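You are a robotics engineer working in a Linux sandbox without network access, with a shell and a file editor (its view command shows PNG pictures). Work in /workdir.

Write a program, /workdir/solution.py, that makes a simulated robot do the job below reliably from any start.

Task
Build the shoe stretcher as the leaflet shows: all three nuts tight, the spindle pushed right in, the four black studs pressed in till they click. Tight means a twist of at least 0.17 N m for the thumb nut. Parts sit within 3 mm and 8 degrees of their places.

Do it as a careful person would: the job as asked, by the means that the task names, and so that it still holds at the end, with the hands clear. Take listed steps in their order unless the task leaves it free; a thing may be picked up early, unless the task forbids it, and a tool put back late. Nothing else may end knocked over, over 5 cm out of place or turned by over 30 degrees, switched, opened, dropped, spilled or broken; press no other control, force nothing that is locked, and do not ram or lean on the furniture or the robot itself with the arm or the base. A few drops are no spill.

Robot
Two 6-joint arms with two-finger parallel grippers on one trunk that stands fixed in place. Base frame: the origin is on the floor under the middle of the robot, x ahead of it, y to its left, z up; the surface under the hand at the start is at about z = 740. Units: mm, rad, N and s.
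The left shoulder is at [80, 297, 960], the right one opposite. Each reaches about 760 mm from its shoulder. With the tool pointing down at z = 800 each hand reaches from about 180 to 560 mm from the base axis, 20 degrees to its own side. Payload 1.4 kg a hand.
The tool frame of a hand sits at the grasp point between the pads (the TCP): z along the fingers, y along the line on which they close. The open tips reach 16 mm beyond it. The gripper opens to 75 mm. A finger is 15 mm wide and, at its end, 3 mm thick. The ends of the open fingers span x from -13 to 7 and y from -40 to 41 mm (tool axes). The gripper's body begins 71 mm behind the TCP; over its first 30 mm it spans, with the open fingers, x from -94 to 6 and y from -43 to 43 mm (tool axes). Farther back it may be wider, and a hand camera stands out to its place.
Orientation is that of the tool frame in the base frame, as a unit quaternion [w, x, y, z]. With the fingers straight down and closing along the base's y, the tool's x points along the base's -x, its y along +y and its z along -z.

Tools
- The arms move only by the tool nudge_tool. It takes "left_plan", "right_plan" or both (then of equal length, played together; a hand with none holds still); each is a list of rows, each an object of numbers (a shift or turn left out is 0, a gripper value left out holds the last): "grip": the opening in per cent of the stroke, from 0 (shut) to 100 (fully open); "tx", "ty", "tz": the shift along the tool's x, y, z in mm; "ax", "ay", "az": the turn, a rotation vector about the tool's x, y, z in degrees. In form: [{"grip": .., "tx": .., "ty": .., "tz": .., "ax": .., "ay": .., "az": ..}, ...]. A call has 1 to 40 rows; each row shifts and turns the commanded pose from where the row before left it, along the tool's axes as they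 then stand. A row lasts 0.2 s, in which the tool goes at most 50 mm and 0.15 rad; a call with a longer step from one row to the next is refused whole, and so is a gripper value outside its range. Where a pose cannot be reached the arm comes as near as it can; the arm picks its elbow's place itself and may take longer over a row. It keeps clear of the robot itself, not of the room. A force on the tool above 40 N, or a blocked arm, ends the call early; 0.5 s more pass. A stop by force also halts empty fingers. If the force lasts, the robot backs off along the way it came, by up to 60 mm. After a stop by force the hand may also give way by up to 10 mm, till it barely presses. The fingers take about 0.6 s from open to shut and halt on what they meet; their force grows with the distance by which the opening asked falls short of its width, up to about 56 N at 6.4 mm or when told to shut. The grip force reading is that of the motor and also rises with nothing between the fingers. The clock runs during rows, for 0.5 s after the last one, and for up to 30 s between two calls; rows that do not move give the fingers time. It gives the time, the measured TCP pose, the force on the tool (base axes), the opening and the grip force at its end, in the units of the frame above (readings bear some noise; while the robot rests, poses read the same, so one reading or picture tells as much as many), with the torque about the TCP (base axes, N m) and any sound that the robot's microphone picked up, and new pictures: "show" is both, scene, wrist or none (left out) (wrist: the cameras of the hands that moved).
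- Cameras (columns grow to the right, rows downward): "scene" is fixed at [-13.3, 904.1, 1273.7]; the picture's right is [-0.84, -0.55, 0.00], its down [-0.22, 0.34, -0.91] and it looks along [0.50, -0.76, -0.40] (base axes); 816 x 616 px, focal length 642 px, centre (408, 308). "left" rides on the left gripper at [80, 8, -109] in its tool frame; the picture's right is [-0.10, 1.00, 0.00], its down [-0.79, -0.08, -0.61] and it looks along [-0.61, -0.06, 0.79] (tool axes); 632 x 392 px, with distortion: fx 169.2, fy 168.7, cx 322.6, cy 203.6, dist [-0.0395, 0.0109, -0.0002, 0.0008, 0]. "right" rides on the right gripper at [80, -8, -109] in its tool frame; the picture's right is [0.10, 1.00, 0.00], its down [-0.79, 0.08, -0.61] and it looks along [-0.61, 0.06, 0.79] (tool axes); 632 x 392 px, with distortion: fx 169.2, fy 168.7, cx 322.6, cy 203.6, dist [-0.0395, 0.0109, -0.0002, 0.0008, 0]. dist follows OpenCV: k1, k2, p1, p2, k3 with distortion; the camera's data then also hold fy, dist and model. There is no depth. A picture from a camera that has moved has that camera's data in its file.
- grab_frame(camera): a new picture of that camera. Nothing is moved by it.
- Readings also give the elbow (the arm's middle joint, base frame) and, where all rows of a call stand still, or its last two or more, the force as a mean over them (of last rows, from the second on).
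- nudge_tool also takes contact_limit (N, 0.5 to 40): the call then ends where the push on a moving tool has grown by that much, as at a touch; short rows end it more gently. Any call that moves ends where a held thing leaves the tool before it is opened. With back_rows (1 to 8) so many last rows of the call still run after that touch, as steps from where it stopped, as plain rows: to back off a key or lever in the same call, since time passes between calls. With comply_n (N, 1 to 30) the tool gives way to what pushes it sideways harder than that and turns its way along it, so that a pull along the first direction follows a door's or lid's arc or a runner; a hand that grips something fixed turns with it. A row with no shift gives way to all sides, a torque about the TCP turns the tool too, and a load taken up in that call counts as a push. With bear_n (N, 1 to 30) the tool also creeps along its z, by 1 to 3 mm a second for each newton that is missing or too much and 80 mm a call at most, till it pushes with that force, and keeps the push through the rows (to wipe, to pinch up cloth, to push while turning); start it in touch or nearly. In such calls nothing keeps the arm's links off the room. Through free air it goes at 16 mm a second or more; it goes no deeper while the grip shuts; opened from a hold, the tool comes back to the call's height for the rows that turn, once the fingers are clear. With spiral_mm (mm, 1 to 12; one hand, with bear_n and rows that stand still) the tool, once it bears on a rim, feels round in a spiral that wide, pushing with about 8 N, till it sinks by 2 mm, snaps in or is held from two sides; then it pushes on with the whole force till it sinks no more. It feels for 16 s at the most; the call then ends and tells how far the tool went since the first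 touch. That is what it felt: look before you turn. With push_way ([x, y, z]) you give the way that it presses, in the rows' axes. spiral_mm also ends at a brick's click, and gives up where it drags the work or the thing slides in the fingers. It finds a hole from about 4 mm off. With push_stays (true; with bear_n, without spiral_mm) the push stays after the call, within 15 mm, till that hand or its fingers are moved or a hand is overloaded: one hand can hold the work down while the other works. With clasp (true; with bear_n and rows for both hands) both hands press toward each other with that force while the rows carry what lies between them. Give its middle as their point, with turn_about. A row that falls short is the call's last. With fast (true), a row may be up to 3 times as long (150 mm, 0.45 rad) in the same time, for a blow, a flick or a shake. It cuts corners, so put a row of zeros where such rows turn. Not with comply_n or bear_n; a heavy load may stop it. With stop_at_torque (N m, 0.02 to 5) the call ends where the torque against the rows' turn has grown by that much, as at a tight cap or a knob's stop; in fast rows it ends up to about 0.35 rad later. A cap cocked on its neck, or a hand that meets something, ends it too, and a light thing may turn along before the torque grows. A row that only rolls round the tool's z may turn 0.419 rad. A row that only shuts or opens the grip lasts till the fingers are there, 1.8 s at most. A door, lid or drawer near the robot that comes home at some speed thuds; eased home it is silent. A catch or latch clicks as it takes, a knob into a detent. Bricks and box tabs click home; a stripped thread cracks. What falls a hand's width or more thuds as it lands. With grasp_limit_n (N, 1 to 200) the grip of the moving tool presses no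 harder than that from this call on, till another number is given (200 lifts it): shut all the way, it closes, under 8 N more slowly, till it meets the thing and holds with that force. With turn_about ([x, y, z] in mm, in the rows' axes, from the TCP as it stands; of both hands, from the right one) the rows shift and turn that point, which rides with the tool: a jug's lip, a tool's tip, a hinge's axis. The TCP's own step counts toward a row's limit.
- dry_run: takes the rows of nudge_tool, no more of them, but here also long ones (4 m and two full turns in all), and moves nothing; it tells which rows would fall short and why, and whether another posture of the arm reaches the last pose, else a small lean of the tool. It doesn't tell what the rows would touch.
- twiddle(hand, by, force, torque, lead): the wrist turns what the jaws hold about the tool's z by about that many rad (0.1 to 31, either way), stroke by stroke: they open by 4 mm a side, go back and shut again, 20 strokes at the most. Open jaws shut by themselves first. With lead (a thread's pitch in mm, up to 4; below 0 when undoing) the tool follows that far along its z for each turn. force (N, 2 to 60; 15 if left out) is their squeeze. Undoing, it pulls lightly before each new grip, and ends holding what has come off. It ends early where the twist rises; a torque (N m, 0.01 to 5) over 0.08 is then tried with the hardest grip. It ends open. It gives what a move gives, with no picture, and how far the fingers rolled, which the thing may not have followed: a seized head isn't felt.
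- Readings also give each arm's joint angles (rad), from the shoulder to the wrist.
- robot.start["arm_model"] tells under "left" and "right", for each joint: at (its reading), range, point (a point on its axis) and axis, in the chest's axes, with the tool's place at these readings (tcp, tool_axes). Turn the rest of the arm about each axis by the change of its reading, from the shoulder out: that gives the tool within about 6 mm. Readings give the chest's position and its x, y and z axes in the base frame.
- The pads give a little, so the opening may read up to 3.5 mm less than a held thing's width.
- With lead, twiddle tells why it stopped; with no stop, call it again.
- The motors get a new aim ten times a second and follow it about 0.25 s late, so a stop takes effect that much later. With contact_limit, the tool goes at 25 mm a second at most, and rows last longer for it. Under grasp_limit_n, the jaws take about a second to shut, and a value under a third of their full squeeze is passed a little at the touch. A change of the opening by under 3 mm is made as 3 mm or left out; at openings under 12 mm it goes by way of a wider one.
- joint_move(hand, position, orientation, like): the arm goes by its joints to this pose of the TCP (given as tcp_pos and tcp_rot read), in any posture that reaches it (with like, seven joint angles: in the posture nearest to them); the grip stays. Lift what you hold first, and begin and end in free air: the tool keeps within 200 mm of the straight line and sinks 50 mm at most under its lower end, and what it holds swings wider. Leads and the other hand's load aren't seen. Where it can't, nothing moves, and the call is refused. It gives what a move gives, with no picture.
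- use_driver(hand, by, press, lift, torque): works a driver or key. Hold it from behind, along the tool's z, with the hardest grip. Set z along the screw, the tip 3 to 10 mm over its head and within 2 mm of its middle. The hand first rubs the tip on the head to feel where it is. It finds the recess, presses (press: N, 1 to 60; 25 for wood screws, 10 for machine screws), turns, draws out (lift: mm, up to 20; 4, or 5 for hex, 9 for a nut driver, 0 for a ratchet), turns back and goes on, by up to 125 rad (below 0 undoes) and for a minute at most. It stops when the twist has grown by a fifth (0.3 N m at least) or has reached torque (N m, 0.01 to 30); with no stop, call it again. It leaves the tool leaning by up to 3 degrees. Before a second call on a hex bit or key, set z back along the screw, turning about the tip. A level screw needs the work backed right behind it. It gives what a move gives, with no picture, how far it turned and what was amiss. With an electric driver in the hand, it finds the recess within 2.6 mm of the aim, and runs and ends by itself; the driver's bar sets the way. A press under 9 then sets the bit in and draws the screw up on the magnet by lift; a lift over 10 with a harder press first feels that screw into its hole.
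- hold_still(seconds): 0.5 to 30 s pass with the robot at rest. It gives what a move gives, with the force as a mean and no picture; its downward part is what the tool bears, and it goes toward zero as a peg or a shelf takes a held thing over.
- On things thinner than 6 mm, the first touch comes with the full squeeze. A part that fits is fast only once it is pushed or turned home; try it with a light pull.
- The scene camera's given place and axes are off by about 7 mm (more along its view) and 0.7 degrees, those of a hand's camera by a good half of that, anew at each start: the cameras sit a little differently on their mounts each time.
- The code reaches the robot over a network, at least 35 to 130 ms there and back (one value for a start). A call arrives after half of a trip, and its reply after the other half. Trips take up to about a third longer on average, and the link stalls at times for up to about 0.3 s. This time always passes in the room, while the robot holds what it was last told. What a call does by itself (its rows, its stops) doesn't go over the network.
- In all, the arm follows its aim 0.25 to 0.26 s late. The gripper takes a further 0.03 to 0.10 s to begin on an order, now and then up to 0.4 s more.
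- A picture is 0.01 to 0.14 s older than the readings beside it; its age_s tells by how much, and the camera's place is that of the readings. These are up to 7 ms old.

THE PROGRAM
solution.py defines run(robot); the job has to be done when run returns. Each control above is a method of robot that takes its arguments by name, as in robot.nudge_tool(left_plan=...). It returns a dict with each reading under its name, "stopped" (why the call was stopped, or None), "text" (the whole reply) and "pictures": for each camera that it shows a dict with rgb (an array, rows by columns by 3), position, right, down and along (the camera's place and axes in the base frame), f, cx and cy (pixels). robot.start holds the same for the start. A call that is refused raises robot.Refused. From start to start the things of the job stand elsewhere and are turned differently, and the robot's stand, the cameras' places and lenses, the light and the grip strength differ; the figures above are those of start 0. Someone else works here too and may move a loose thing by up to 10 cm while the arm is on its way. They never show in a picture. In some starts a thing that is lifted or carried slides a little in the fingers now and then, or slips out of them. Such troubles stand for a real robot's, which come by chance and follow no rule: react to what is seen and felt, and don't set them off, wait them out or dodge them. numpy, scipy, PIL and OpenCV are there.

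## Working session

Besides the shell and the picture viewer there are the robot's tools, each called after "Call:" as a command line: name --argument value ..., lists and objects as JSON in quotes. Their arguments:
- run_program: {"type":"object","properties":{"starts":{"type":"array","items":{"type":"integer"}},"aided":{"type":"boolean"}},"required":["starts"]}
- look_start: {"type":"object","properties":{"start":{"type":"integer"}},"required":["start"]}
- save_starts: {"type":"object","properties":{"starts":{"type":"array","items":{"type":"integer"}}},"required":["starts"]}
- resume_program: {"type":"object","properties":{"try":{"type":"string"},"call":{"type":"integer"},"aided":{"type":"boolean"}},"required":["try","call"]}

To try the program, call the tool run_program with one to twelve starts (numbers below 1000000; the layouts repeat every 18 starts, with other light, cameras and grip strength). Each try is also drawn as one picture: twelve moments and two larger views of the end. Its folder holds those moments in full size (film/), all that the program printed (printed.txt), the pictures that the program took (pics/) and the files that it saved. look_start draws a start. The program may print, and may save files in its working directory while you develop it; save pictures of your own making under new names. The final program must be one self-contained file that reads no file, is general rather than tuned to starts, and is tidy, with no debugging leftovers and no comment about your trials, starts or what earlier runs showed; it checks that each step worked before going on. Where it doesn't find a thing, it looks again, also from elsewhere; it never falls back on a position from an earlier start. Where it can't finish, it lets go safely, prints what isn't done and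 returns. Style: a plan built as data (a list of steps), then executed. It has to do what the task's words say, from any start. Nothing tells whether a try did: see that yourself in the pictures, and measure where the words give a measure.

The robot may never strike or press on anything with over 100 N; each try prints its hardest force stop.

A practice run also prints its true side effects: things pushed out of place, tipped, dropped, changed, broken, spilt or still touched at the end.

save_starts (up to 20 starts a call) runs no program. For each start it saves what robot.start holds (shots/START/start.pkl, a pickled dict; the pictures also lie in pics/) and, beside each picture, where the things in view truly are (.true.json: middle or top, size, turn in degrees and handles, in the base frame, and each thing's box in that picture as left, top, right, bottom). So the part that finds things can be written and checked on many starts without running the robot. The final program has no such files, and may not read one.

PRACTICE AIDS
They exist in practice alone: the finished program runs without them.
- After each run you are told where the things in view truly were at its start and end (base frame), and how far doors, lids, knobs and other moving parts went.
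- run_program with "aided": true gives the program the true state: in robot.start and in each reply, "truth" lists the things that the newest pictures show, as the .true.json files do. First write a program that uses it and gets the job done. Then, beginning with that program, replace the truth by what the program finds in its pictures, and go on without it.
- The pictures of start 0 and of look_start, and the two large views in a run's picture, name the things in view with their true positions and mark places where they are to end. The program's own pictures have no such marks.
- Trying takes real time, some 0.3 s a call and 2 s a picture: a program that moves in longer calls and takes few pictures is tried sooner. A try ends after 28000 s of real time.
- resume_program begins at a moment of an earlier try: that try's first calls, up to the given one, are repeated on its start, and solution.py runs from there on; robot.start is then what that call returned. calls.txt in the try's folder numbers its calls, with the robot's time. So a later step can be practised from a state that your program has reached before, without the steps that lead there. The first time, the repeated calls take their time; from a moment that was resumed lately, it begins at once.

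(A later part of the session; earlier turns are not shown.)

```bash
cd /workdir; wc -l src/*.py; ls runs | tail -30; tail -5 w/mem.txt; df -h . | tail -1
```

```text
## ctx7: tap (closed fingertips) for wedge/bearing/link/stud; watcher hand for spindle; starts 1000-1999 in the dev hook = drop tests; dev/plan2.py = planner test for fallen parts
     6 src/build.py
   100 src/exp.py
   153 src/hook.py
    21 src/lab.py
    88 src/lab2.py
   111 src/p0_head.py
   276 src/p1_shapes.py
    45 src/p2_arm.py
   280 src/p3_see.py
   334 src/p4_world.py
    64 src/p5_site.py
   208 src/p6_plan.py
   142 src/p7_hand.py
   288 src/p8_job.py
   336 src/p9_build.py
    12 src/surv.py
  2464 total
018_start1
018_start10
018_start11
018_start2
018_start3
018_start4
018_start5
018_start6
018_start7
018_start8
018_start9
019_start2
020_start1
020_start17
020_start2
020_start6
021_start1
021_start17
021_start2
021_start6
022_start0
022_start1009
022_start1010
022_start1014
022_start14
022_start17
022_start3
022_start4
022_start5
022_start9
01:55:56 329 0.05
01:56:16 330 0.04
01:56:36 330 0.02
01:56:56 367 0.25
01:57:16 360 0.17
/dev/vda        252G  4.6G   77G   6% /
```

```bash
cd /workdir; cat src/p0_head.py src/p1_shapes.py src/p2_arm.py
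```

```text
"""Builds the shoe stretcher.

The wrist cameras find the parts by fitting outline models to their pictures. The same fits
calibrate the arms and show how a part lies in the fingers. PLAN, at the end of the file, lists
the steps of the leaflet; each step is carried out, checked and, if need be, repeated.
Units are mm and rad; a pose is a 4x4 matrix.
"""
import contextlib
import copy
import itertools
import re
from dataclasses import dataclass
from functools import cached_property

import cv2
import numpy as np
from scipy.interpolate import PchipInterpolator
from scipy.spatial import ConvexHull, HalfspaceIntersection
from scipy.spatial.transform import Rotation

TABLE = 740.0
DEG = np.pi / 180
X, Y, Z = np.eye(3)


class Trouble(Exception):
    """A step did not go as intended and has to be begun again."""


# ---------------------------------------------------------------- poses

def unit(v):
    v = np.asarray(v, float)
    return v / np.maximum(np.linalg.norm(v, axis=-1, keepdims=True), 1e-12)


def norm(v):
    return np.linalg.norm(v, axis=-1)


def pose(place=(0, 0, 0), turn=None):
    """The pose at a place, turned by a rotation vector or matrix."""
    T = np.eye(4)
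    T[:3, 3] = place
    if turn is not None:
        turn = np.asarray(turn, float)
        T[:3, :3] = turn if turn.ndim == 2 else cv2.Rodrigues(turn)[0]
    return T


def shift(x=0.0, y=0.0, z=0.0):
    return pose((x, y, z))


def spin(axis, degrees, about=(0, 0, 0)):
    """A turn about an axis through a point."""
    T = pose(turn=np.asarray(axis) * degrees * DEG)
    T[:3, 3] = about - T[:3, :3] @ about
    return T


def flat(x, y, yaw=0.0, z=TABLE):
    return pose((x, y, z), Z * yaw * DEG)


def inverse(T):
    return pose(-T[:3, :3].T @ T[:3, 3], T[:3, :3].T)


def carry(T, points):
    return np.asarray(points, float) @ T[:3, :3].T + T[:3, 3]


def turn_of(T):
    return Rotation.from_matrix(T[:3, :3]).as_rotvec()


def yaw_of(T):
    return np.arctan2(T[1, 0], T[0, 0]) / DEG


def gap_between(A, B):
    """Distance in mm and angle in degrees between two poses."""
    return norm(A[:3, 3] - B[:3, 3]), norm(turn_of(inverse(A) @ B)) / DEG


def blend(A, B, share):
    T = A @ pose(turn=turn_of(inverse(A) @ B) * share)
    T[:3, 3] = A[:3, 3] + (B[:3, 3] - A[:3, 3]) * share
    return T


def nudge(move):
    """The pose of a small move, given as (turn, shift)."""
    return pose(move[3:], move[:3])


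def move_of(T):
    return np.r_[turn_of(T), T[:3, 3]]


def scatter(degrees, mm):
    """The covariance of a small move; each spread is one number or one for each axis."""
    return np.diag(np.r_[np.ones(3) * degrees * DEG, np.ones(3) * mm] ** 2)


def twist_map(T):
    """Maps a small (turn, shift) in the axes of T to one about the base origin."""
    M = np.kron(np.eye(2), T[:3, :3])
    M[3:, :3] = np.cross(T[:3, 3], T[:3, :3].T).T
    return M


# ---------------------------------------------------------------- shapes

BLUE, WOOD, BRASS, BLACK, RED, WHITE, STEEL, BARE, HOLE = range(9)


def thin(points, mm):
    return points[np.unique((points / mm).round(), axis=0, return_index=True)[1]]


def prism(corners, low, high):
    return [(x, y, z) for x, y in corners for z in (low, high)]


def box(x0, x1, y0, y1, low, high):
    return prism(itertools.product((x0, x1), (y0, y1)), low, high)


def lathe(profile, x=0.0, y=0.0, sides=24):
    """A round body from (radius, height) pairs."""
    angles = np.arange(sides) * 2 * np.pi / sides
    grow = np.cos(np.pi / sides) ** -0.5
    return [(x + r * grow * np.cos(a), y + r * grow * np.sin(a), z) for r, z in profile for a in angles]


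def lathe_x(profile, sides=24):
    return np.array(lathe(profile, sides=sides))[:, [2, 0, 1]]


def rounded(corners, radii, steps=6):
    corners, out = np.array(corners, float), []
    for i, (p, r) in enumerate(zip(corners, radii)):
        a, b = unit(corners[i - 1] - p), unit(corners[(i + 1) % len(corners)] - p)
        half = np.arccos(a @ b) / 2
        centre = p + unit(a + b) * r / np.sin(half)
        u, v = p + a * r / np.tan(half) - centre, p + b * r / np.tan(half) - centre
        out += [centre + unit(u * (1 - t) + v * t) * r for t in np.linspace(0, 1, steps)]
    return out


class Shape:
    """A union of convex solids with round marks on it, and sample points along its edges."""

    def __init__(self, solids, marks=(), step=1.5, crease=40, axis=None, twofold=False):
        self.axis, self.twofold = axis, twofold
        self.planes, self.corners, self.colours, rows = [], [], [], []
        for k, (points, colour) in enumerate(solids):
            hull = ConvexHull(np.array(points, float))
            self.planes.append(np.unique(hull.equations.round(5), axis=0))
            self.corners.append(hull.points[hull.vertices])
            self.colours.append(colour)
            rows += [(*row, colour, k) for row in self._edges(hull, step, crease)]
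        rows = np.array(rows)
        outside = np.ones(len(rows), bool)
        for (k, planes), normal in itertools.product(enumerate(self.planes), (rows[:, 6:9], rows[:, 9:12])):
            probe = rows[:, :3] + 0.15 * normal
            outside &= (rows[:, -1] == k) | ((probe @ planes[:, :3].T + planes[:, 3]).max(1) > 0.05)
        self._take(np.array([*rows[outside], *((*row, HOLE, -1) for mark in marks for row in self._mark(*mark))]))

    def _take(self, rows):
        self.rows = rows
        self.points, self.tangents, self.face_a, self.face_b = np.split(rows[:, :12], 4, axis=1)
        self.lengths, self.sharp, self.colour = rows[:, 12], rows[:, 13] > 0, rows[:, 14].astype(int)
        self.vertices = np.vstack(self.corners)
        self.middle = (self.vertices.min(0) + self.vertices.max(0)) / 2
        self.radius = norm(self.vertices - self.middle).max()
        self.balls = [(c.mean(0), norm(c - c.mean(0)).max()) for c in self.corners]
        self.probes = thin(self.points, 4)

    @staticmethod
    def _edges(hull, step, crease):
        normals = hull.equations[:, :3]
        for f, (triangle, neighbours) in enumerate(zip(hull.simplices, hull.neighbors)):
            for j, g in enumerate(neighbours):
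                bend = normals[f] @ normals[g]
                if g > f and bend < 1 - 1e-7:
                    a, b = hull.points[triangle[j - 2]], hull.points[triangle[j - 1]]
                    length = norm(b - a)
                    count = max(1, round(length / step))
                    for t in (np.arange(count) + 0.5) / count:
                        yield (*(a + t * (b - a)), *((b - a) / length), *normals[f], *normals[g],
                               length / count, bend < np.cos(crease * DEG))

    @staticmethod
    def _mark(centre, normal, radius):
        u = unit(np.cross(normal, (0.3, 0.5, 0.1)))
        count = round(2 * np.pi * radius)
        for a in np.arange(count) * 2 * np.pi / count:
            out = np.cos(a) * u + np.sin(a) * np.cross(normal, u)
            yield (*(centre + radius * out), *np.cross(normal, out), *normal, *out, 1.0, False)

    def laden(self, load):
        """This shape joined with others, given as (kind, pose) pairs."""
        if not load:
            return self
        whole, rows = copy.copy(self), [self.rows]
        for kind, T in load:
            part = SHAPES[kind]
            whole.planes = whole.planes + [planes @ inverse(T) for planes in part.planes]
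            whole.corners = whole.corners + [carry(T, corners) for corners in part.corners]
            whole.colours = whole.colours + part.colours
            rows.append(np.c_[carry(T, part.points), part.rows[:, 3:12] @ np.kron(np.eye(3), T[:3, :3].T),
                              part.rows[:, 12:]])
        whole._take(np.vstack(rows))
        return whole

    def hides(self, eye, points):
        """Which points lie behind this shape, seen from the eye."""
        far = norm(points - eye)
        rays, hidden = (points - eye) / far[:, None], np.zeros(len(points), bool)
        for planes, (centre, radius) in zip(self.planes, self.balls):
            along = rays @ (centre - eye)
            near = (centre - eye) @ (centre - eye) - along ** 2 < radius ** 2
            i = np.flatnonzero(near & (along - radius < far) & ~hidden)
            if len(i):
                slope = rays[i] @ planes[:, :3].T
                slope[np.abs(slope) < 1e-9] = 1e-9
                hit = -(planes[:, :3] @ eye + planes[:, 3] + 0.05) / slope
                enter, leave = np.where(slope < 0, hit, -1e9).max(1), np.where(slope > 0, hit, 1e9).min(1)
                hidden[i] = (enter < leave) & (enter < far[i] - 0.8) & (leave > 0)
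        return hidden

    def visible(self, eye):
        """The edge points seen from the eye, and which of them are on the silhouette."""
        to_eye = unit(eye - self.points)
        a, b = (to_eye * self.face_a).sum(1), (to_eye * self.face_b).sum(1)
        mark = self.colour == HOLE
        rim = (a * b < 0) & ~mark
        i = np.flatnonzero(rim | (self.sharp & (a > 0) & (b > 0)) | (mark & (a > 0.25)))
        i = i[~self.hides(eye, self.points[i])]
        return i, rim[i]

    def body_centre(self, colour):
        corners = np.vstack([corners for corners, c in zip(self.corners, self.colours) if c == colour])
        return (corners.min(0) + corners.max(0)) / 2

    def twins(self):
        """The turns that leave it as it is."""
        if self.axis is not None:
            return [spin(self.axis, angle) for angle in range(0, 360, 15)]
        return [spin(Z, angle) for angle in ((0, 180) if self.twofold else (0,))]

    def alike(self, A, B):
        """Of the poses that look the same as A, the nearest to B."""
        if self.axis is not None:
            *vector, scalar = Rotation.from_matrix(A[:3, :3].T @ B[:3, :3]).as_quat()
            return A @ spin(self.axis, 2 * np.arctan2(self.axis @ vector, scalar) / DEG)
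        return min((A @ twin for twin in self.twins()), key=lambda T: gap_between(T, B)[1])

    def lying(self, up):
        """Its pose on a level surface, with its middle over the origin and this direction of its own upward."""
        T = pose(turn=Rotation.align_vectors([Z], [unit(up)])[0].as_matrix())
        return shift(*-carry(T, self.middle)[:2], -carry(T, self.vertices)[:, 2].min()) @ T


def frame_shape():
    plate = rounded([(9.9, -30.9), (107.7, -23.9), (107.7, 23.9), (9.9, 30.9)], [6] * 4)
    pins = [(27, 24, 2.9, 50.6), (27, -24, 2.9, 50.6), (-90, 13.5, 2.9, 49.8), (-90, -13.5, 2.45, 14.9),
            (98, 16, 2.45, 8.9), (98, -16, 2.45, 8.9)]
    solids = [(box(-107.9, -73.1, -23.9, 23.9, 0, 3.5), BLUE), (box(-74, 11, -8.95, 8.95, 0, 3.5), BLUE),
              (prism(plate, 0, 3.5), BLUE)]
    return Shape(solids + [(lathe([(r, 2.5), (r, h - 0.6), (r - 0.6, h)], x, y, 16), STEEL) for x, y, r, h in pins])


TOE_HOLE = (-53.0, 2.0, 30.8)
TOE_SOCKETS = ((-8.0, 3.1, 34.9), (32.0, -5.9, 30.3))


def toe_shape(side):
    stations = (-66, -40, -10, 20, 40, 52, 60, 66)
    width = PchipInterpolator(stations, (30.2, 36.4, 39.6, 40.8, 35.3, 29.2, 21.7, 10.1))
    height = PchipInterpolator(stations, (34.9, 37.0, 35.1, 31.1, 27.6, 23.1, 17.9, 8.6))
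    points, inner = [], -20.9
    for x in (-66, -53, -40, -25, -10, 5, 20, 30, 40, 46, 52, 56, 60, 63, 66):
        w, h = width(x), height(x)
        points += [(x, inner, 0), (x, inner + 0.935 * w, 0)]
        points += [(x, inner + w * np.cos(a) ** 0.49, h * (0.07 + 0.93 * np.sin(a) ** 0.49))
                   for a in np.linspace(0, np.pi / 2, 9)]
    planes = np.unique(ConvexHull(points).equations.round(7), axis=0)
    solids = []
    for x0, x1, y0, top in ((-67, -37.3, -11.5, 30.8), (-41.4, -37.3, -17, 30.8), (-38.3, -22.8, -17, 50),
                            (-23.8, 6.5, -9.5, 50), (5.5, 70, inner, 50)):
        cuts = [[-1, 0, 0, x0], [1, 0, 0, -x1], [0, -1, 0, y0], [0, 0, 1, -top]]
        piece = HalfspaceIntersection(np.vstack([planes, cuts]), np.array([(x0 + x1) / 2, y0 + 2, 5.0]))
        solids.append((piece.intersections * [1, side, 1], WOOD))
    solids += [(lathe([(5.5, z - 6), (5.5, z)], x, side * y), BRASS) for x, y, z in TOE_SOCKETS]
    marks = [((x, side * y, z), Z, r) for (x, y, z), r in zip((TOE_HOLE, *TOE_SOCKETS), (3.35, 2.8, 2.8))]
    return Shape(solids, marks, crease=55)


def heel_shape():
    def section(e):
        corners = [(-17.4 + e, -24.6 + e), (17.8 - e, -24.6 + e), (17.8 - e, 24.6 - e), (-17.4 + e, 24.6 - e)]
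        return rounded(corners, [8.2 - e, 3 - e / 2, 3 - e / 2, 17.4 - e], 7)

    marks = [((2.1, 13.5, 33.2), Z, 3.3), ((-17.4, 0, 14.2), -X, 4.1), ((17.8, 0, 14.2), X, 4.1)]
    return Shape([(prism(section(0), 0, 31.7) + prism(section(1.5), 0, 33.2), WOOD)], marks, crease=50)


def finger_shape(side):
    def section(z, back, inner, outer):
        return [(7, 0, z), (7, side * outer, z), (back, side * inner, z), (back, side * max(outer * 0.7, inner + 0.5), z)]

    tip = section(14.5, -6.7, 0, 2.3) + [(x, side * y, 16) for x in (5.4, -4.7) for y in (0, 1.6)]
    middle = section(-11.6, -26.3, 0, 7)
    root = section(-44.5, -63.9, 5.3, 20.7) + section(-58, -63.9, 7.5, 26)
    return Shape([(tip + middle, BLACK), (middle + root, BLACK)], crease=179)


SHAPES = {
    "frame": frame_shape(),
    "left toe": toe_shape(1),
    "right toe": toe_shape(-1),
    "heel": heel_shape(),
    "wedge": Shape([(prism([(x, s * y) for x, y in ((-13.4, 11.8), (2, 11.8), (13.1, 5.9)) for s in (1, -1)],
                           0, 39.2), BLACK)], [((-13.4, 0, 14), -X, 4.5)]),
    "bearing": Shape([(box(-10.8, 10.8, -9.8, 9.8, 0, 29.6), BRASS)],
                     [((10.8 * s, 0, 14.3), s * X, 4.5) for s in (1, -1)], twofold=True),
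    "link": Shape([(box(-11.8, 11.8, -31.9, 31.9, 0, 3.6), STEEL)],
                  [((0, 24 * s, 3.6), Z, 3.55) for s in (1, -1)], twofold=True),
    "nut": Shape([(lathe([(10.3, 4.3), (11.3, 5.3), (11.3, 12.6), (10.3, 13.6)], sides=32), BRASS),
                  (lathe([(7.2, 0), (7.2, 5.3)]), BRASS)],
                 [((0, 0, 13.6), Z, 3.1), ((0, 0, 0), -Z, 3.1)], crease=50, axis=Z),
    "stud": Shape([(lathe([(7.8, 6), (7.8, 15), (6.3, 18.5), (4.1, 19.7)]), BLACK),
                   (lathe([(2.4, 0), (2.4, 7)], sides=12), BLACK)], crease=60, axis=Z),
    "spindle": Shape([(lathe_x([(3.85, -58.4), (3.85, 117.7), (2.1, 120.2)], 16), STEEL),
                      (lathe_x([(7.9, -57.4), (8.7, -74)]), RED),
                      (lathe_x([(8.7, -74), (12.3, -95), (11.9, -113), (6.9, -119.7)]), RED)],
                     crease=70, axis=X),
    "board": Shape([(box(-119.9, 119.9, -64.8, 64.8, 0, 7.2), WOOD)], step=3),
    "rack": Shape([(box(-75, 75, -19.85, 19.85, 0, 13.3), WOOD)], step=3, twofold=True),
    "leaflet": Shape([([(x, y + back, z) for x in (-210, 210) for y, z in ((0, 0), (135, 265)) for back in (0, 60)],
                       WHITE)], step=8),
}
FINGERS = {side: finger_shape(side) for side in (1, -1)}
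PALM = Shape([(box(-94, 12, -45, 45, -101, -70), BLACK), (box(-90, 12, -68, 68, -80, -58), BLACK),
              (lathe([(32, -100), (32, -260)], -44, 0, 8), BLACK)], step=10)
CAMERA = Shape([([(x, y, z) for x, z in ((94, -98), (66, -119), (82, -141), (110, -119)) for y in (-26, 26)], BLACK),
                (box(-12, 70, -14, 14, -142, -120), BLACK)], step=10)
SIX_WAYS = (Z, X, -X, Y, -Y, -Z)


@dataclass
class Look:
    """A thing's colour, and which of its directions may point up: in a steady rest, the usual one first, or aslant."""
    colour: int
    rests: tuple = (Z,)
    slants: tuple = ()


def toe_look(side):
    rolls = [(-0.1 * np.sin(roll) ** 3, -side * np.cos(roll), -np.sin(roll)) for roll in np.arange(0, 91, 18) * DEG]
    return Look(WOOD, (Z, X), ((0.09, side, 0), *rolls))


LOOKS = {
    "board": Look(WOOD),
    "frame": Look(BLUE),
    "rack": Look(WOOD),
    "left toe": toe_look(1),
    "right toe": toe_look(-1),
    "heel": Look(WOOD, SIX_WAYS),
    "wedge": Look(BLACK, SIX_WAYS[:2] + SIX_WAYS[3:], (-X, (-0.47, 0.88, 0), (-0.47, -0.88, 0))),
    "bearing": Look(BRASS, (Z, X, Y)),
    "nut": Look(BRASS, (Z, -Z, X), ((0.79, 0, 0.61),)),
    "stud": Look(BLACK, (X,), ((0.75, 0, 0.66), -Z)),
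    "spindle": Look(RED, ((-0.04, 0, 1),)),
    "link": Look(STEEL),
}
COUNTS = {**dict.fromkeys(LOOKS, 1), "nut": 3, "stud": 4}
HOLDERS = {
    "frame": [],
    "board": [("link", flat(70.1, -16.8, 90, 18)), ("spindle", shift(-9, 44.4, 24))],
    "rack": [("stud", shift(x, 0, 8)) for x in (-54, -18, 18, 54)],
}


# ---------------------------------------------------------------- arm geometry

SIDES = {"left": 1, "right": -1}
JOINT_LOW = np.array([-2.58, -1.53, 0.42, -1.53, -1.53, -2.05])
JOINT_HIGH = np.array([2.58, 2.05, 3.05, 1.53, 1.53, 2.05])
UPPER_ARM, FOREARM, WRIST = 264.0, (245.0, 60.0), 74.0
FLANGE = np.array([-44.0, 0.0, -166.3])
DOWN = spin(Y, 180)


def arm_base(side):
    return np.array([60.0, 300.0 * side, 960.0])


def arm_chain(side, q):
    """The frames of the six joints, then that of the tool."""
    links = ((arm_base(side), Z * q[0]), (X * 20, Y * q[1]), (Z * UPPER_ARM, Y * (q[2] - np.pi / 2)),
             ((FOREARM[0], 0, FOREARM[1]), Y * (q[3] - np.pi / 2)), (-Z * WRIST, X * q[4]), ((0, 0, 0), Z * q[5]),
             (FLANGE, Y * np.pi))
    return list(itertools.accumulate((pose(*link) for link in links), np.matmul))


def arm_joints(side, T):
    """The joint angles for one tool pose or a stack of them; beyond reach the elbow reads below its limit."""
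    M = T[..., :3, :3] @ DOWN[:3, :3]
    wrist = T[..., :3, 3] - M @ FLANGE - arm_base(side)
    yaw = np.arctan2(wrist[..., 1], wrist[..., 0])
    c, s = np.cos(yaw)[..., None], np.sin(yaw)[..., None]
    out, across = c * M[..., 0, :] + s * M[..., 1, :], c * M[..., 1, :] - s * M[..., 0, :]
    pitch = np.arctan2(out[..., 2], M[..., 2, 2])
    r = np.hypot(wrist[..., 0], wrist[..., 1]) - 20 + WRIST * np.sin(pitch)
    z = wrist[..., 2] + WRIST * np.cos(pitch)
    forearm = np.hypot(*FOREARM)
    bend = np.arccos(np.clip((r * r + z * z - UPPER_ARM ** 2 - forearm ** 2) / (2 * UPPER_ARM * forearm), -1, 1))
    shoulder = np.arctan2(r, z) - np.arctan2(forearm * np.sin(bend), UPPER_ARM + forearm * np.cos(bend))
    elbow = bend + np.arctan2(FOREARM[1], FOREARM[0])
    return np.stack([yaw, shoulder, elbow, pitch - shoulder - elbow + np.pi,
                     np.arcsin(np.clip(-across[..., 2], -1, 1)), np.arctan2(across[..., 0], across[..., 1])], -1)


def tool_pose(place, yaw=0.0, tilt=0.0, lean=0.0):
    """Fingers down with the camera behind them as seen along the yaw, then tilted forward and leant aside."""
    return pose(place, Z * yaw * DEG) @ spin(Y, -tilt) @ spin(X, lean) @ DOWN
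```

```bash
cd /workdir; cat src/p3_see.py src/p5_site.py
```

```text
# ---------------------------------------------------------------- pictures

def sample(image, pixels):
    pixels = pixels.astype(np.float32)
    return cv2.remap(image, pixels[..., 0], pixels[..., 1], cv2.INTER_LINEAR, borderMode=cv2.BORDER_REPLICATE)


def step_up(value, width):
    return 0.5 + 0.5 * np.tanh(value / width)


@dataclass
class Outline:
    """Edge points of a shape in a picture."""
    points: np.ndarray
    pixels: np.ndarray
    normals: np.ndarray
    rim: np.ndarray
    colour: np.ndarray
    weight: np.ndarray


class View:
    """A picture with the pose of its camera."""

    def __init__(self, picture):
        self.focal = np.array([picture["f"], picture.get("fy", picture["f"])])
        self.centre = np.array([picture["cx"], picture["cy"]]) - 0.5
        self.lens = np.array(picture.get("dist", [0] * 5), float)
        self.image = cv2.GaussianBlur(np.asarray(picture["rgb"], np.float32) + 20, (0, 0), 0.5)
        self.size = np.array(self.image.shape[1::-1])
        axes = np.array([picture["right"], picture["down"], picture["along"]]).T
        self.pose = pose(picture["position"], Rotation.from_matrix(axes).as_matrix())
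        self.colours, self.blurred = None, {}

    def pixels(self, seen):
        """Where points given in the camera's axes fall."""
        x = seen[..., :2] / np.maximum(seen[..., 2:], 1e-3)
        r2 = np.minimum((x * x).sum(-1, keepdims=True), 8)
        k1, k2, p1, p2 = self.lens[:4]
        skew = 2 * x[..., :1] * x[..., 1:] * [p1, p2] + (r2 + 2 * x * x) * [p2, p1]
        return (x * (1 + k1 * r2 + k2 * r2 * r2) + skew) * self.focal + self.centre

    def project(self, points):
        return self.pixels(carry(inverse(self.pose), points))

    def inside(self, pixels, margin=3):
        return (pixels > margin).all(-1) & (pixels < self.size - 1 - margin).all(-1)

    def ground(self, pixels, height=TABLE):
        """Where the pixels' rays meet a level plane; rays that miss it end far away."""
        matrix = np.array([[self.focal[0], 0, self.centre[0]], [0, self.focal[1], self.centre[1]], [0, 0, 1]])
        x = cv2.undistortPointsIter(np.asarray(pixels, float).reshape(-1, 1, 2), matrix, self.lens,
                                    None, None, (1, 20, 0)).reshape(-1, 2)
        rays = np.c_[x, np.ones(len(x))] @ self.pose[:3, :3].T
        return self.pose[:3, 3] + rays * (height - self.pose[2, 3]) / np.minimum(rays[:, 2:], -1e-3)

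    def table_tone(self, known=None):
        """The colour of the bare table, as logarithms; a known tone picks the pixels that show it."""
        grid = np.mgrid[10:self.size[0]:12, 10:self.size[1] // 2:6].reshape(2, -1).T
        tones = np.log(self.image[grid[:, 1], grid[:, 0]])
        if known is None:
            ahead = tones[(np.abs(self.ground(grid)[:, :2] - (600, 0)) < (200, 330)).all(1)]
            ahead = ahead[ahead.mean(1) > np.median(ahead.mean(1)) - 0.25]
            known = ahead[np.argsort(ahead[:, 0] - ahead[:, 2])[len(ahead) // 4]]
        bare = (np.ptp(tones - known, axis=1) < 0.06) & (np.abs((tones - known).mean(1)) < 0.35)
        return np.median(tones[bare], 0) if bare.sum() > 100 else known

    def sort_colours(self, tone):
        """Rates every pixel for each material, by how it differs from the table's tone."""
        r, g, b = np.moveaxis(np.log(self.image) - self.table_tone(tone), 2, 0).astype(np.float32)
        warmth, flush, level = r - b, r - 2 * g + b, (r + g + b) / 3
        warm, blue = step_up(warmth - 0.24, 0.08), step_up(-warmth - 0.3, 0.14)
        red, brass = warm * step_up(flush - 0.2, 0.1), warm * step_up(-flush - 0.24, 0.08)
        bare = step_up(0.055 - np.hypot(warmth, flush), 0.015) * step_up(0.38 - np.abs(level), 0.05)
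        lit = cv2.blur(level * bare, (81, 81)) / (cv2.blur(bare, (81, 81)) + 0.02)
        black = step_up(lit - level - 0.22, 0.09) * step_up(0.3 - np.abs(warmth), 0.06)
        maps = {BLUE: blue, WOOD: warm - red - brass, BRASS: brass, BLACK: black, RED: red, STEEL: 1 - warm,
                WHITE: step_up(level - 0.2, 0.08) * step_up(0.08 - np.abs(warmth - 0.14), 0.02), BARE: bare}
        self.colours = np.stack([maps[c] for c in sorted(maps)], -1)

    def soft_colours(self, blur):
        if blur not in self.blurred:
            self.blurred[blur] = cv2.GaussianBlur(self.colours, (0, 0), blur)
        return self.blurred[blur]

    def outline(self, shape, T, screens=(), spacing=1.5):
        """The shape's edge points that no screen, a (shape, pose) pair, hides."""
        eye = self.pose[:3, 3]
        i, rim = shape.visible(carry(inverse(T), eye))
        M = inverse(self.pose) @ T
        seen = carry(M, shape.points[i])
        pixels = self.pixels(seen)
        along = (self.pixels(seen + 0.2 * shape.tangents[i] @ M[:3, :3].T) - pixels) / 0.2
        normals = unit(along[:, ::-1] * [1, -1])
        outward = shape.face_b[i] + shape.face_a[i] * (shape.colour[i] != HOLE)[:, None]
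        normals *= np.sign(((self.pixels(seen + 0.2 * outward @ M[:3, :3].T) - pixels) * normals).sum(1))[:, None]
        weight = shape.lengths[i] * norm(along) / spacing
        keep = (seen[:, 2] > 15) & self.inside(pixels) & (i * 0.618034 % 1 < weight)
        points, middle = carry(T, shape.points[i]), carry(T, shape.middle) - eye
        for screen, S in screens:
            other = carry(S, screen.middle) - eye
            cone = screen.radius / norm(other) + shape.radius / norm(middle)
            if keep.any() and (cone > 0.9 or norm(unit(other) - unit(middle)) < 1.3 * cone):
                back = inverse(S)
                keep[keep] = ~screen.hides(carry(back, eye), carry(back, points[keep]))
        return Outline(points[keep], pixels[keep], normals[keep], rim[keep], shape.colour[i[keep]],
                       np.clip(weight[keep], 1, 2))

    def share_shown(self, shape, T, screens):
        share = self.outline(shape, T, screens).rim.sum() / max(self.outline(shape, T).rim.sum(), 1)
        return share * self.inside(self.project(carry(T, shape.probes))).mean()

    def edges(self, outline, reach):
        """For each outline point, how far off the picture's nearest edge is and how strong it is."""
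        steps = np.arange(-reach - 1, reach + 1.01, 0.5)
        lines = outline.pixels[:, None] + steps[:, None] * outline.normals[:, None]
        aside = outline.normals[:, None, ::-1] * [0.7, -0.7]
        profile = sum(sample(self.image, lines + k * aside) for k in (-1, 0, 1))
        change = (profile[:, 2:] - profile[:, :-2]) / profile.mean(1, keepdims=True)
        level = change.mean(2, keepdims=True)
        slope = np.sqrt(level[..., 0] ** 2 + 1.5 * ((change - level) ** 2).sum(2))
        inner, steps = slope[:, 1:-1], steps[2:-2]
        peaks = (inner >= slope[:, 2:]) & (inner > slope[:, :-2])
        best = np.argmax(peaks * np.sqrt(inner) * np.exp(-0.5 * (steps / (0.8 * reach)) ** 2), axis=1)
        rows = np.arange(len(best))
        a, b, c = (slope[rows, best + k] for k in range(3))
        offset = steps[best] + 0.25 * (a - c) / np.minimum(a - 2 * b + c, -1e-6)
        return np.clip(offset, -reach, reach), b * peaks.any(1)

    def evidence(self, outline, reach, T):
        """Normal equations for the small move, in the axes of T, that lays the outline on the edges."""
        if len(outline.points) < 6:
            return np.zeros((6, 6)), np.zeros(6)
        offset, strength = self.edges(outline, reach)
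        seen = carry(inverse(self.pose), outline.points)
        axes = (inverse(self.pose) @ T)[:3, :3].T
        slide = ((self.pixels(seen + 0.01 * axes[:, None]) - outline.pixels) * outline.normals).sum(2).T / 0.01
        rows = np.c_[np.cross(carry(inverse(T), outline.points), slide), slide]
        weight = outline.weight * np.clip((strength - 0.03) / 0.12, 0, 1) / (1 + (offset / max(reach / 3, 0.5)) ** 2) ** 2
        weight *= np.where(outline.colour == STEEL, 1.2, 2.0) * min(1, 4 / np.sqrt(len(weight)))
        return rows.T @ (rows * weight[:, None]), rows.T @ (weight * offset)

    def agreement(self, outline):
        """From 0 to 1: how well edges and colours bear the outline out."""
        if outline.rim.sum() < 6:
            return 0.0
        offset, strength = self.edges(outline, 2)
        hit = np.clip((strength - 0.03) / 0.05, 0, 1) * np.exp(-0.5 * (offset / 0.55) ** 2)
        spots = np.rint(outline.pixels - 1.3 * outline.normals).astype(int)[outline.rim]
        filled = self.colours[spots[:, 1], spots[:, 0], outline.colour[outline.rim]].mean()
        return float(np.average(hit, weights=outline.weight * np.where(outline.rim, 1, 0.5)) * min(1, filled / 0.5))

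    def support(self, outline):
        """How much of the picture speaks for an outline."""
        return max(self.agreement(outline) - 0.15, 0) * outline.weight.sum()

    def search(self, outline, T, doubt, rounds=6, tries=250):
        """The pose near T that best fits the colours; doubt is a covariance of moves in the axes of T."""
        use = outline.rim & ((outline.colour != STEEL) | (outline.colour[outline.rim] == STEEL).all())
        if use.sum() < 6:
            return T
        points, normals, colour = carry(inverse(T), outline.points[use]), outline.normals[use], outline.colour[use]
        root, M = np.linalg.cholesky(doubt + 1e-10 * np.eye(6)), inverse(self.pose) @ T
        first = np.clip(np.sqrt(np.diag(doubt)[3:].max()) * self.focal[0] / norm(M[:3, 3]), 1, 6)
        mean, width, dice = np.zeros(6), np.ones(6), np.random.default_rng(0)
        for k in range(rounds):
            blur = max(1, round(first * 0.65 ** k))
            draws = mean + dice.normal(size=(tries, 6)) * width
            moves = draws @ root.T
            moved = points @ Rotation.from_rotvec(moves[:, :3]).as_matrix().transpose(0, 2, 1) + moves[:, None, 3:]
            pixels, colours = self.pixels(carry(M, moved)), self.soft_colours(blur)
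            spots = [np.clip(np.rint(pixels + s * blur * normals).astype(int), 0, self.size - 1) for s in (-1.2, 1.2)]
            within, without = (colours[p[..., 1], p[..., 0], colour] for p in spots)
            score = (within - without).mean(1) - 0.003 * (draws ** 2).sum(1)
            best = draws[np.argsort(-score)[:tries // 15]]
            mean, width = best.mean(0), 1.1 * best.std(0) + 0.1 * width
        return T @ nudge(root @ mean)

    def refine(self, shape, T, doubt, screens=(), reaches=(3, 2, 1.5)):
        """The pose near T that best fits the edges."""
        moved = np.zeros(6)
        for reach in reaches:
            H, g = self.evidence(self.outline(shape, T, screens), reach, T)
            step = np.linalg.solve(np.eye(6) + doubt @ H, doubt @ (g + H @ moved)) - moved
            T, moved = T @ nudge(step), moved + step
        return T

    def patches(self, shape, T):
        """The convex pieces of the shape's silhouette, as corner pixels."""
        seen = [carry(inverse(self.pose) @ T, corners) for corners in shape.corners]
        seen = [points[points[:, 2] > 10] for points in seen]
        return [cv2.convexHull(self.pixels(points).astype(np.float32)) for points in seen if len(points) > 2]

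    def chart(self, field, points):
        """The values of a picture's field at places in the room; 0 where they are out of view."""
        seen = carry(inverse(self.pose), points)
        pixels = self.pixels(seen)
        return sample(field, pixels) * (self.inside(pixels) & (seen[..., 2] > 0.35 * norm(seen)))

    def shadow(self, shape, T, height):
        """The convex pieces of the silhouette without its steel pins, cast from the eye onto a level plane."""
        eye = self.pose[:3, 3]
        rays = [carry(T, corners) - eye for corners, colour in zip(shape.corners, shape.colours)
                if colour != STEEL or set(shape.colours) == {STEEL}]
        return [cv2.convexHull((eye + ray * (height - eye[2]) / np.minimum(ray[:, 2:], -1))[:, :2].astype(np.float32))
                for ray in rays]

    def guesses(self, shape, up, colour, field, blob):
        """Poses on the table in which the shape's silhouette fits a blob, each with its gain."""
        rest = shape.lying(up)
        centre = carry(rest, shape.body_centre(colour))
        height, rest = TABLE + centre[2], shift(*-centre[:2]) @ rest
        spots = self.ground(blob, height)[:, :2]
        low, high = spots.min(0), spots.max(0)
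        extent = np.ptp(np.vstack(self.shadow(shape, flat(*spots.mean(0)) @ rest, height)), axis=0).max()
        if not 0.2 < (high - low).max() / extent < 4:
            return
        cell, origin = extent / 40, low - extent
        grid = np.moveaxis(np.indices(((high - origin + extent) / cell).astype(int)[::-1])[::-1], 0, 2) * cell + origin
        window = self.chart(field, np.dstack([grid, np.full(grid.shape[:2], height)]))

        def cover(T):
            gain, share, step = slide(self.shadow(shape, T, height), window, origin, cell)
            return gain, share, shift(*step) @ T

        upright = abs(unit(up) @ (Z if shape.axis is None else shape.axis)) > 0.99
        span = 360 if not upright else 1 if shape.axis is not None else 180 if shape.twofold else 360
        ring = [cover(flat(*spots.mean(0), yaw) @ rest) for yaw in range(0, span, 12)]
        for k, (gain, share, T) in enumerate(ring):
            if share > 0.15 and gain >= max(ring[k - 1][0], ring[(k + 1) % len(ring)][0]):
                for yaws in ((-5, 0, 5), (-2, 0, 2))[:1 + (shape.radius > 100)]:
                    turned = [spin(Z, yaw, carry(T, shape.middle)) @ T for yaw in yaws]
                    gain, share, T = max(map(cover, turned), key=lambda fit: fit[0])
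                if share > 0.45:
                    yield gain, T

    def best_guesses(self, look, shape, fallen, field, blob):
        found = [guess for up in (look.rests + look.slants if fallen else look.rests[:1])
                 for guess in sorted(self.guesses(shape, up, look.colour, field, blob), key=lambda guess: -guess[0])[:4]]
        return [T for gain, T in found if gain > 0.8 * max(gain for gain, _ in found)]

    def blobs(self, colour, free, area):
        """The pixels of each patch of a colour that borders on bare table, largest first."""
        mask = cv2.morphologyEx((self.colours[..., colour] > 0.5) * free, cv2.MORPH_OPEN, np.ones((3, 3)))
        _, labels, stats, middles = cv2.connectedComponentsWithStats(mask)
        outside = cv2.dilate(mask, np.ones((5, 5))) == 0
        for k in 1 + np.argsort(-stats[1:, cv2.CC_STAT_AREA]):
            spot = self.ground(middles[k], TABLE + 12)[0]
            if stats[k, cv2.CC_STAT_AREA] >= 12 and within_reach(spot) and (not area or norm(spot - area[0]) < area[1]):
                around = outside & (cv2.dilate((labels == k).astype(np.uint8), np.ones((11, 11))) > 0)
                if self.colours[around, BARE].sum() > 0.2 * around.sum():
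                    yield np.argwhere(labels == k)[:, ::-1]


def within_reach(spot):
    return spot[0] > 170 and abs(spot[1]) < 650 and min(norm((spot - arm_base(side))[:2]) for side in (1, -1)) < 800


def paint(patches, size, origin=0.0, scale=1.0):
    mask = np.zeros(np.array(size, int)[::-1], np.uint8)
    for patch in patches:
        cv2.fillConvexPoly(mask, np.rint(np.clip((patch - origin) * scale, -5e3, 5e3) * 8).astype(np.int32), 1, shift=3)
    return mask


def slide(patches, window, origin, cell):
    """Slides a silhouette over a charted field: how well it fits at best, the mean under it, and the step to there."""
    corners = np.vstack(patches).reshape(-1, 2)
    low, size = corners.min(0) - 3 * cell, (np.ptp(corners, axis=0) / cell).astype(int) + 8
    if np.any(size[::-1] > window.shape):
        return 0, 0, np.zeros(2)
    inner = paint(patches, 2 * size, low - cell / 4, 2 / cell).astype(np.float32)
    inner = cv2.resize(cv2.erode(inner, None) / 2 + inner / 2, None, fx=0.5, fy=0.5)
    template = inner - (cv2.dilate(inner, np.ones((5, 5))) - cv2.dilate(inner, None))
    _, gain, _, (x, y) = cv2.minMaxLoc(cv2.matchTemplate(window, template, cv2.TM_CCORR))
    share = (window[y:y + size[1], x:x + size[0]] * inner).sum() / max(inner.sum(), 1)
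    return gain / np.abs(template).sum(), share, origin + np.array([x, y]) * cell - low


# ---------------------------------------------------------------- the table as a map

CELL, MAP_CORNER, MAP_SIZE = 2.5, np.array([-150.0, -850.0]), np.array([520, 680])
MAP_POINTS = np.moveaxis(np.indices(MAP_SIZE), 0, 2) * CELL + MAP_CORNER
PLATFORM_EDGE, PLATFORM_TOP = 172, 878


def lookup(chart, points):
    cells = np.clip(np.rint((points[..., :2] - MAP_CORNER) / CELL).astype(int), 0, MAP_SIZE - 1)
    return chart[cells[..., 0], cells[..., 1]]


def widen(chart, mm):
    size = 2 * round(mm / CELL) + 1
    return cv2.dilate(chart, cv2.getStructuringElement(cv2.MORPH_ELLIPSE, (size, size)))


def room_in(mask):
    """For each cell of a mask, the distance to its border."""
    return cv2.distanceTransform(mask.astype(np.uint8), cv2.DIST_L2, 5) * CELL


def relief(bodies):
    """The height of whatever is uppermost in each cell: the table, the robot's stand or one of the bodies."""
    chart = np.where(MAP_POINTS[..., 0] < PLATFORM_EDGE, PLATFORM_TOP, TABLE).astype(np.float32)
    for shape, T in bodies:
        for corners, planes in zip(shape.corners, shape.planes):
            cells = (carry(T, corners)[:, :2] - MAP_CORNER) / CELL
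            window = tuple(slice(max(int(a), 0), max(int(b) + 2, 0)) for a, b in zip(cells.min(0), cells.max(0)))
            a, b, c, d = (planes @ inverse(T)).T
            depth = -(MAP_POINTS[window] @ [a, b] + d) + 0.4 * CELL * np.hypot(a, b)
            top = np.where(c > 0, depth / np.maximum(c, 1e-6), np.inf).min(2)
            bottom = np.where(c <= 0, depth / np.minimum(c, -1e-6), -np.inf).max(2)
            chart[window] = np.maximum(chart[window], np.where(top > bottom, top, TABLE))
    return chart


def chart_colour(views, colour):
    """For each cell of the table's plane, the most that any of the views shows of a colour there."""
    points = np.dstack([MAP_POINTS, np.full(MAP_SIZE, TABLE)])
    return np.max([view.chart(view.colours[..., colour].copy(), points) for view in views], axis=0)


def table_room(bare):
    """How far each cell lies inside the edges of the table."""
    mask = cv2.morphologyEx((bare > 0.6).astype(np.uint8), cv2.MORPH_OPEN, np.ones((13, 13)))
    outline = max(cv2.findContours(mask, cv2.RETR_EXTERNAL, cv2.CHAIN_APPROX_SIMPLE)[0], key=cv2.contourArea)
    return room_in(paint([cv2.convexHull(outline)], MAP_SIZE[::-1]))


def leaflet_pose(bare, white):
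    """The leaflet's lower edge is where a white strip of its width rises from bare table."""
    along, ends = np.arange(-200, 201, 20), (-240, -225, 225, 240)
    sheet = np.array([(x, y, 0) for x in along for y in (8, 16, 24)])
    around = np.array([(x, y, 0) for x in along for y in (-8, -16)] + [(x, y, 0) for x in ends for y in (4, 12, 20)] * 2)
    places, contrast, best = MAP_POINTS[260:460:2, 200:480:2].reshape(-1, 1, 2), white - bare, (-1, None)
    for yaw in range(-124, -54, 4):
        inner, outer = (lookup(contrast, places + carry(spin(Z, yaw), points)[:, :2]) for points in (sheet, around))
        score = inner.mean(1) - np.minimum(outer, 0).mean(1) - 2 * np.maximum(outer, 0).mean(1)
        if score.max() > best[0]:
            best = (score.max(), flat(*places[score.argmax(), 0], yaw))
    return best[1] if best[0] > 0.8 else None
```

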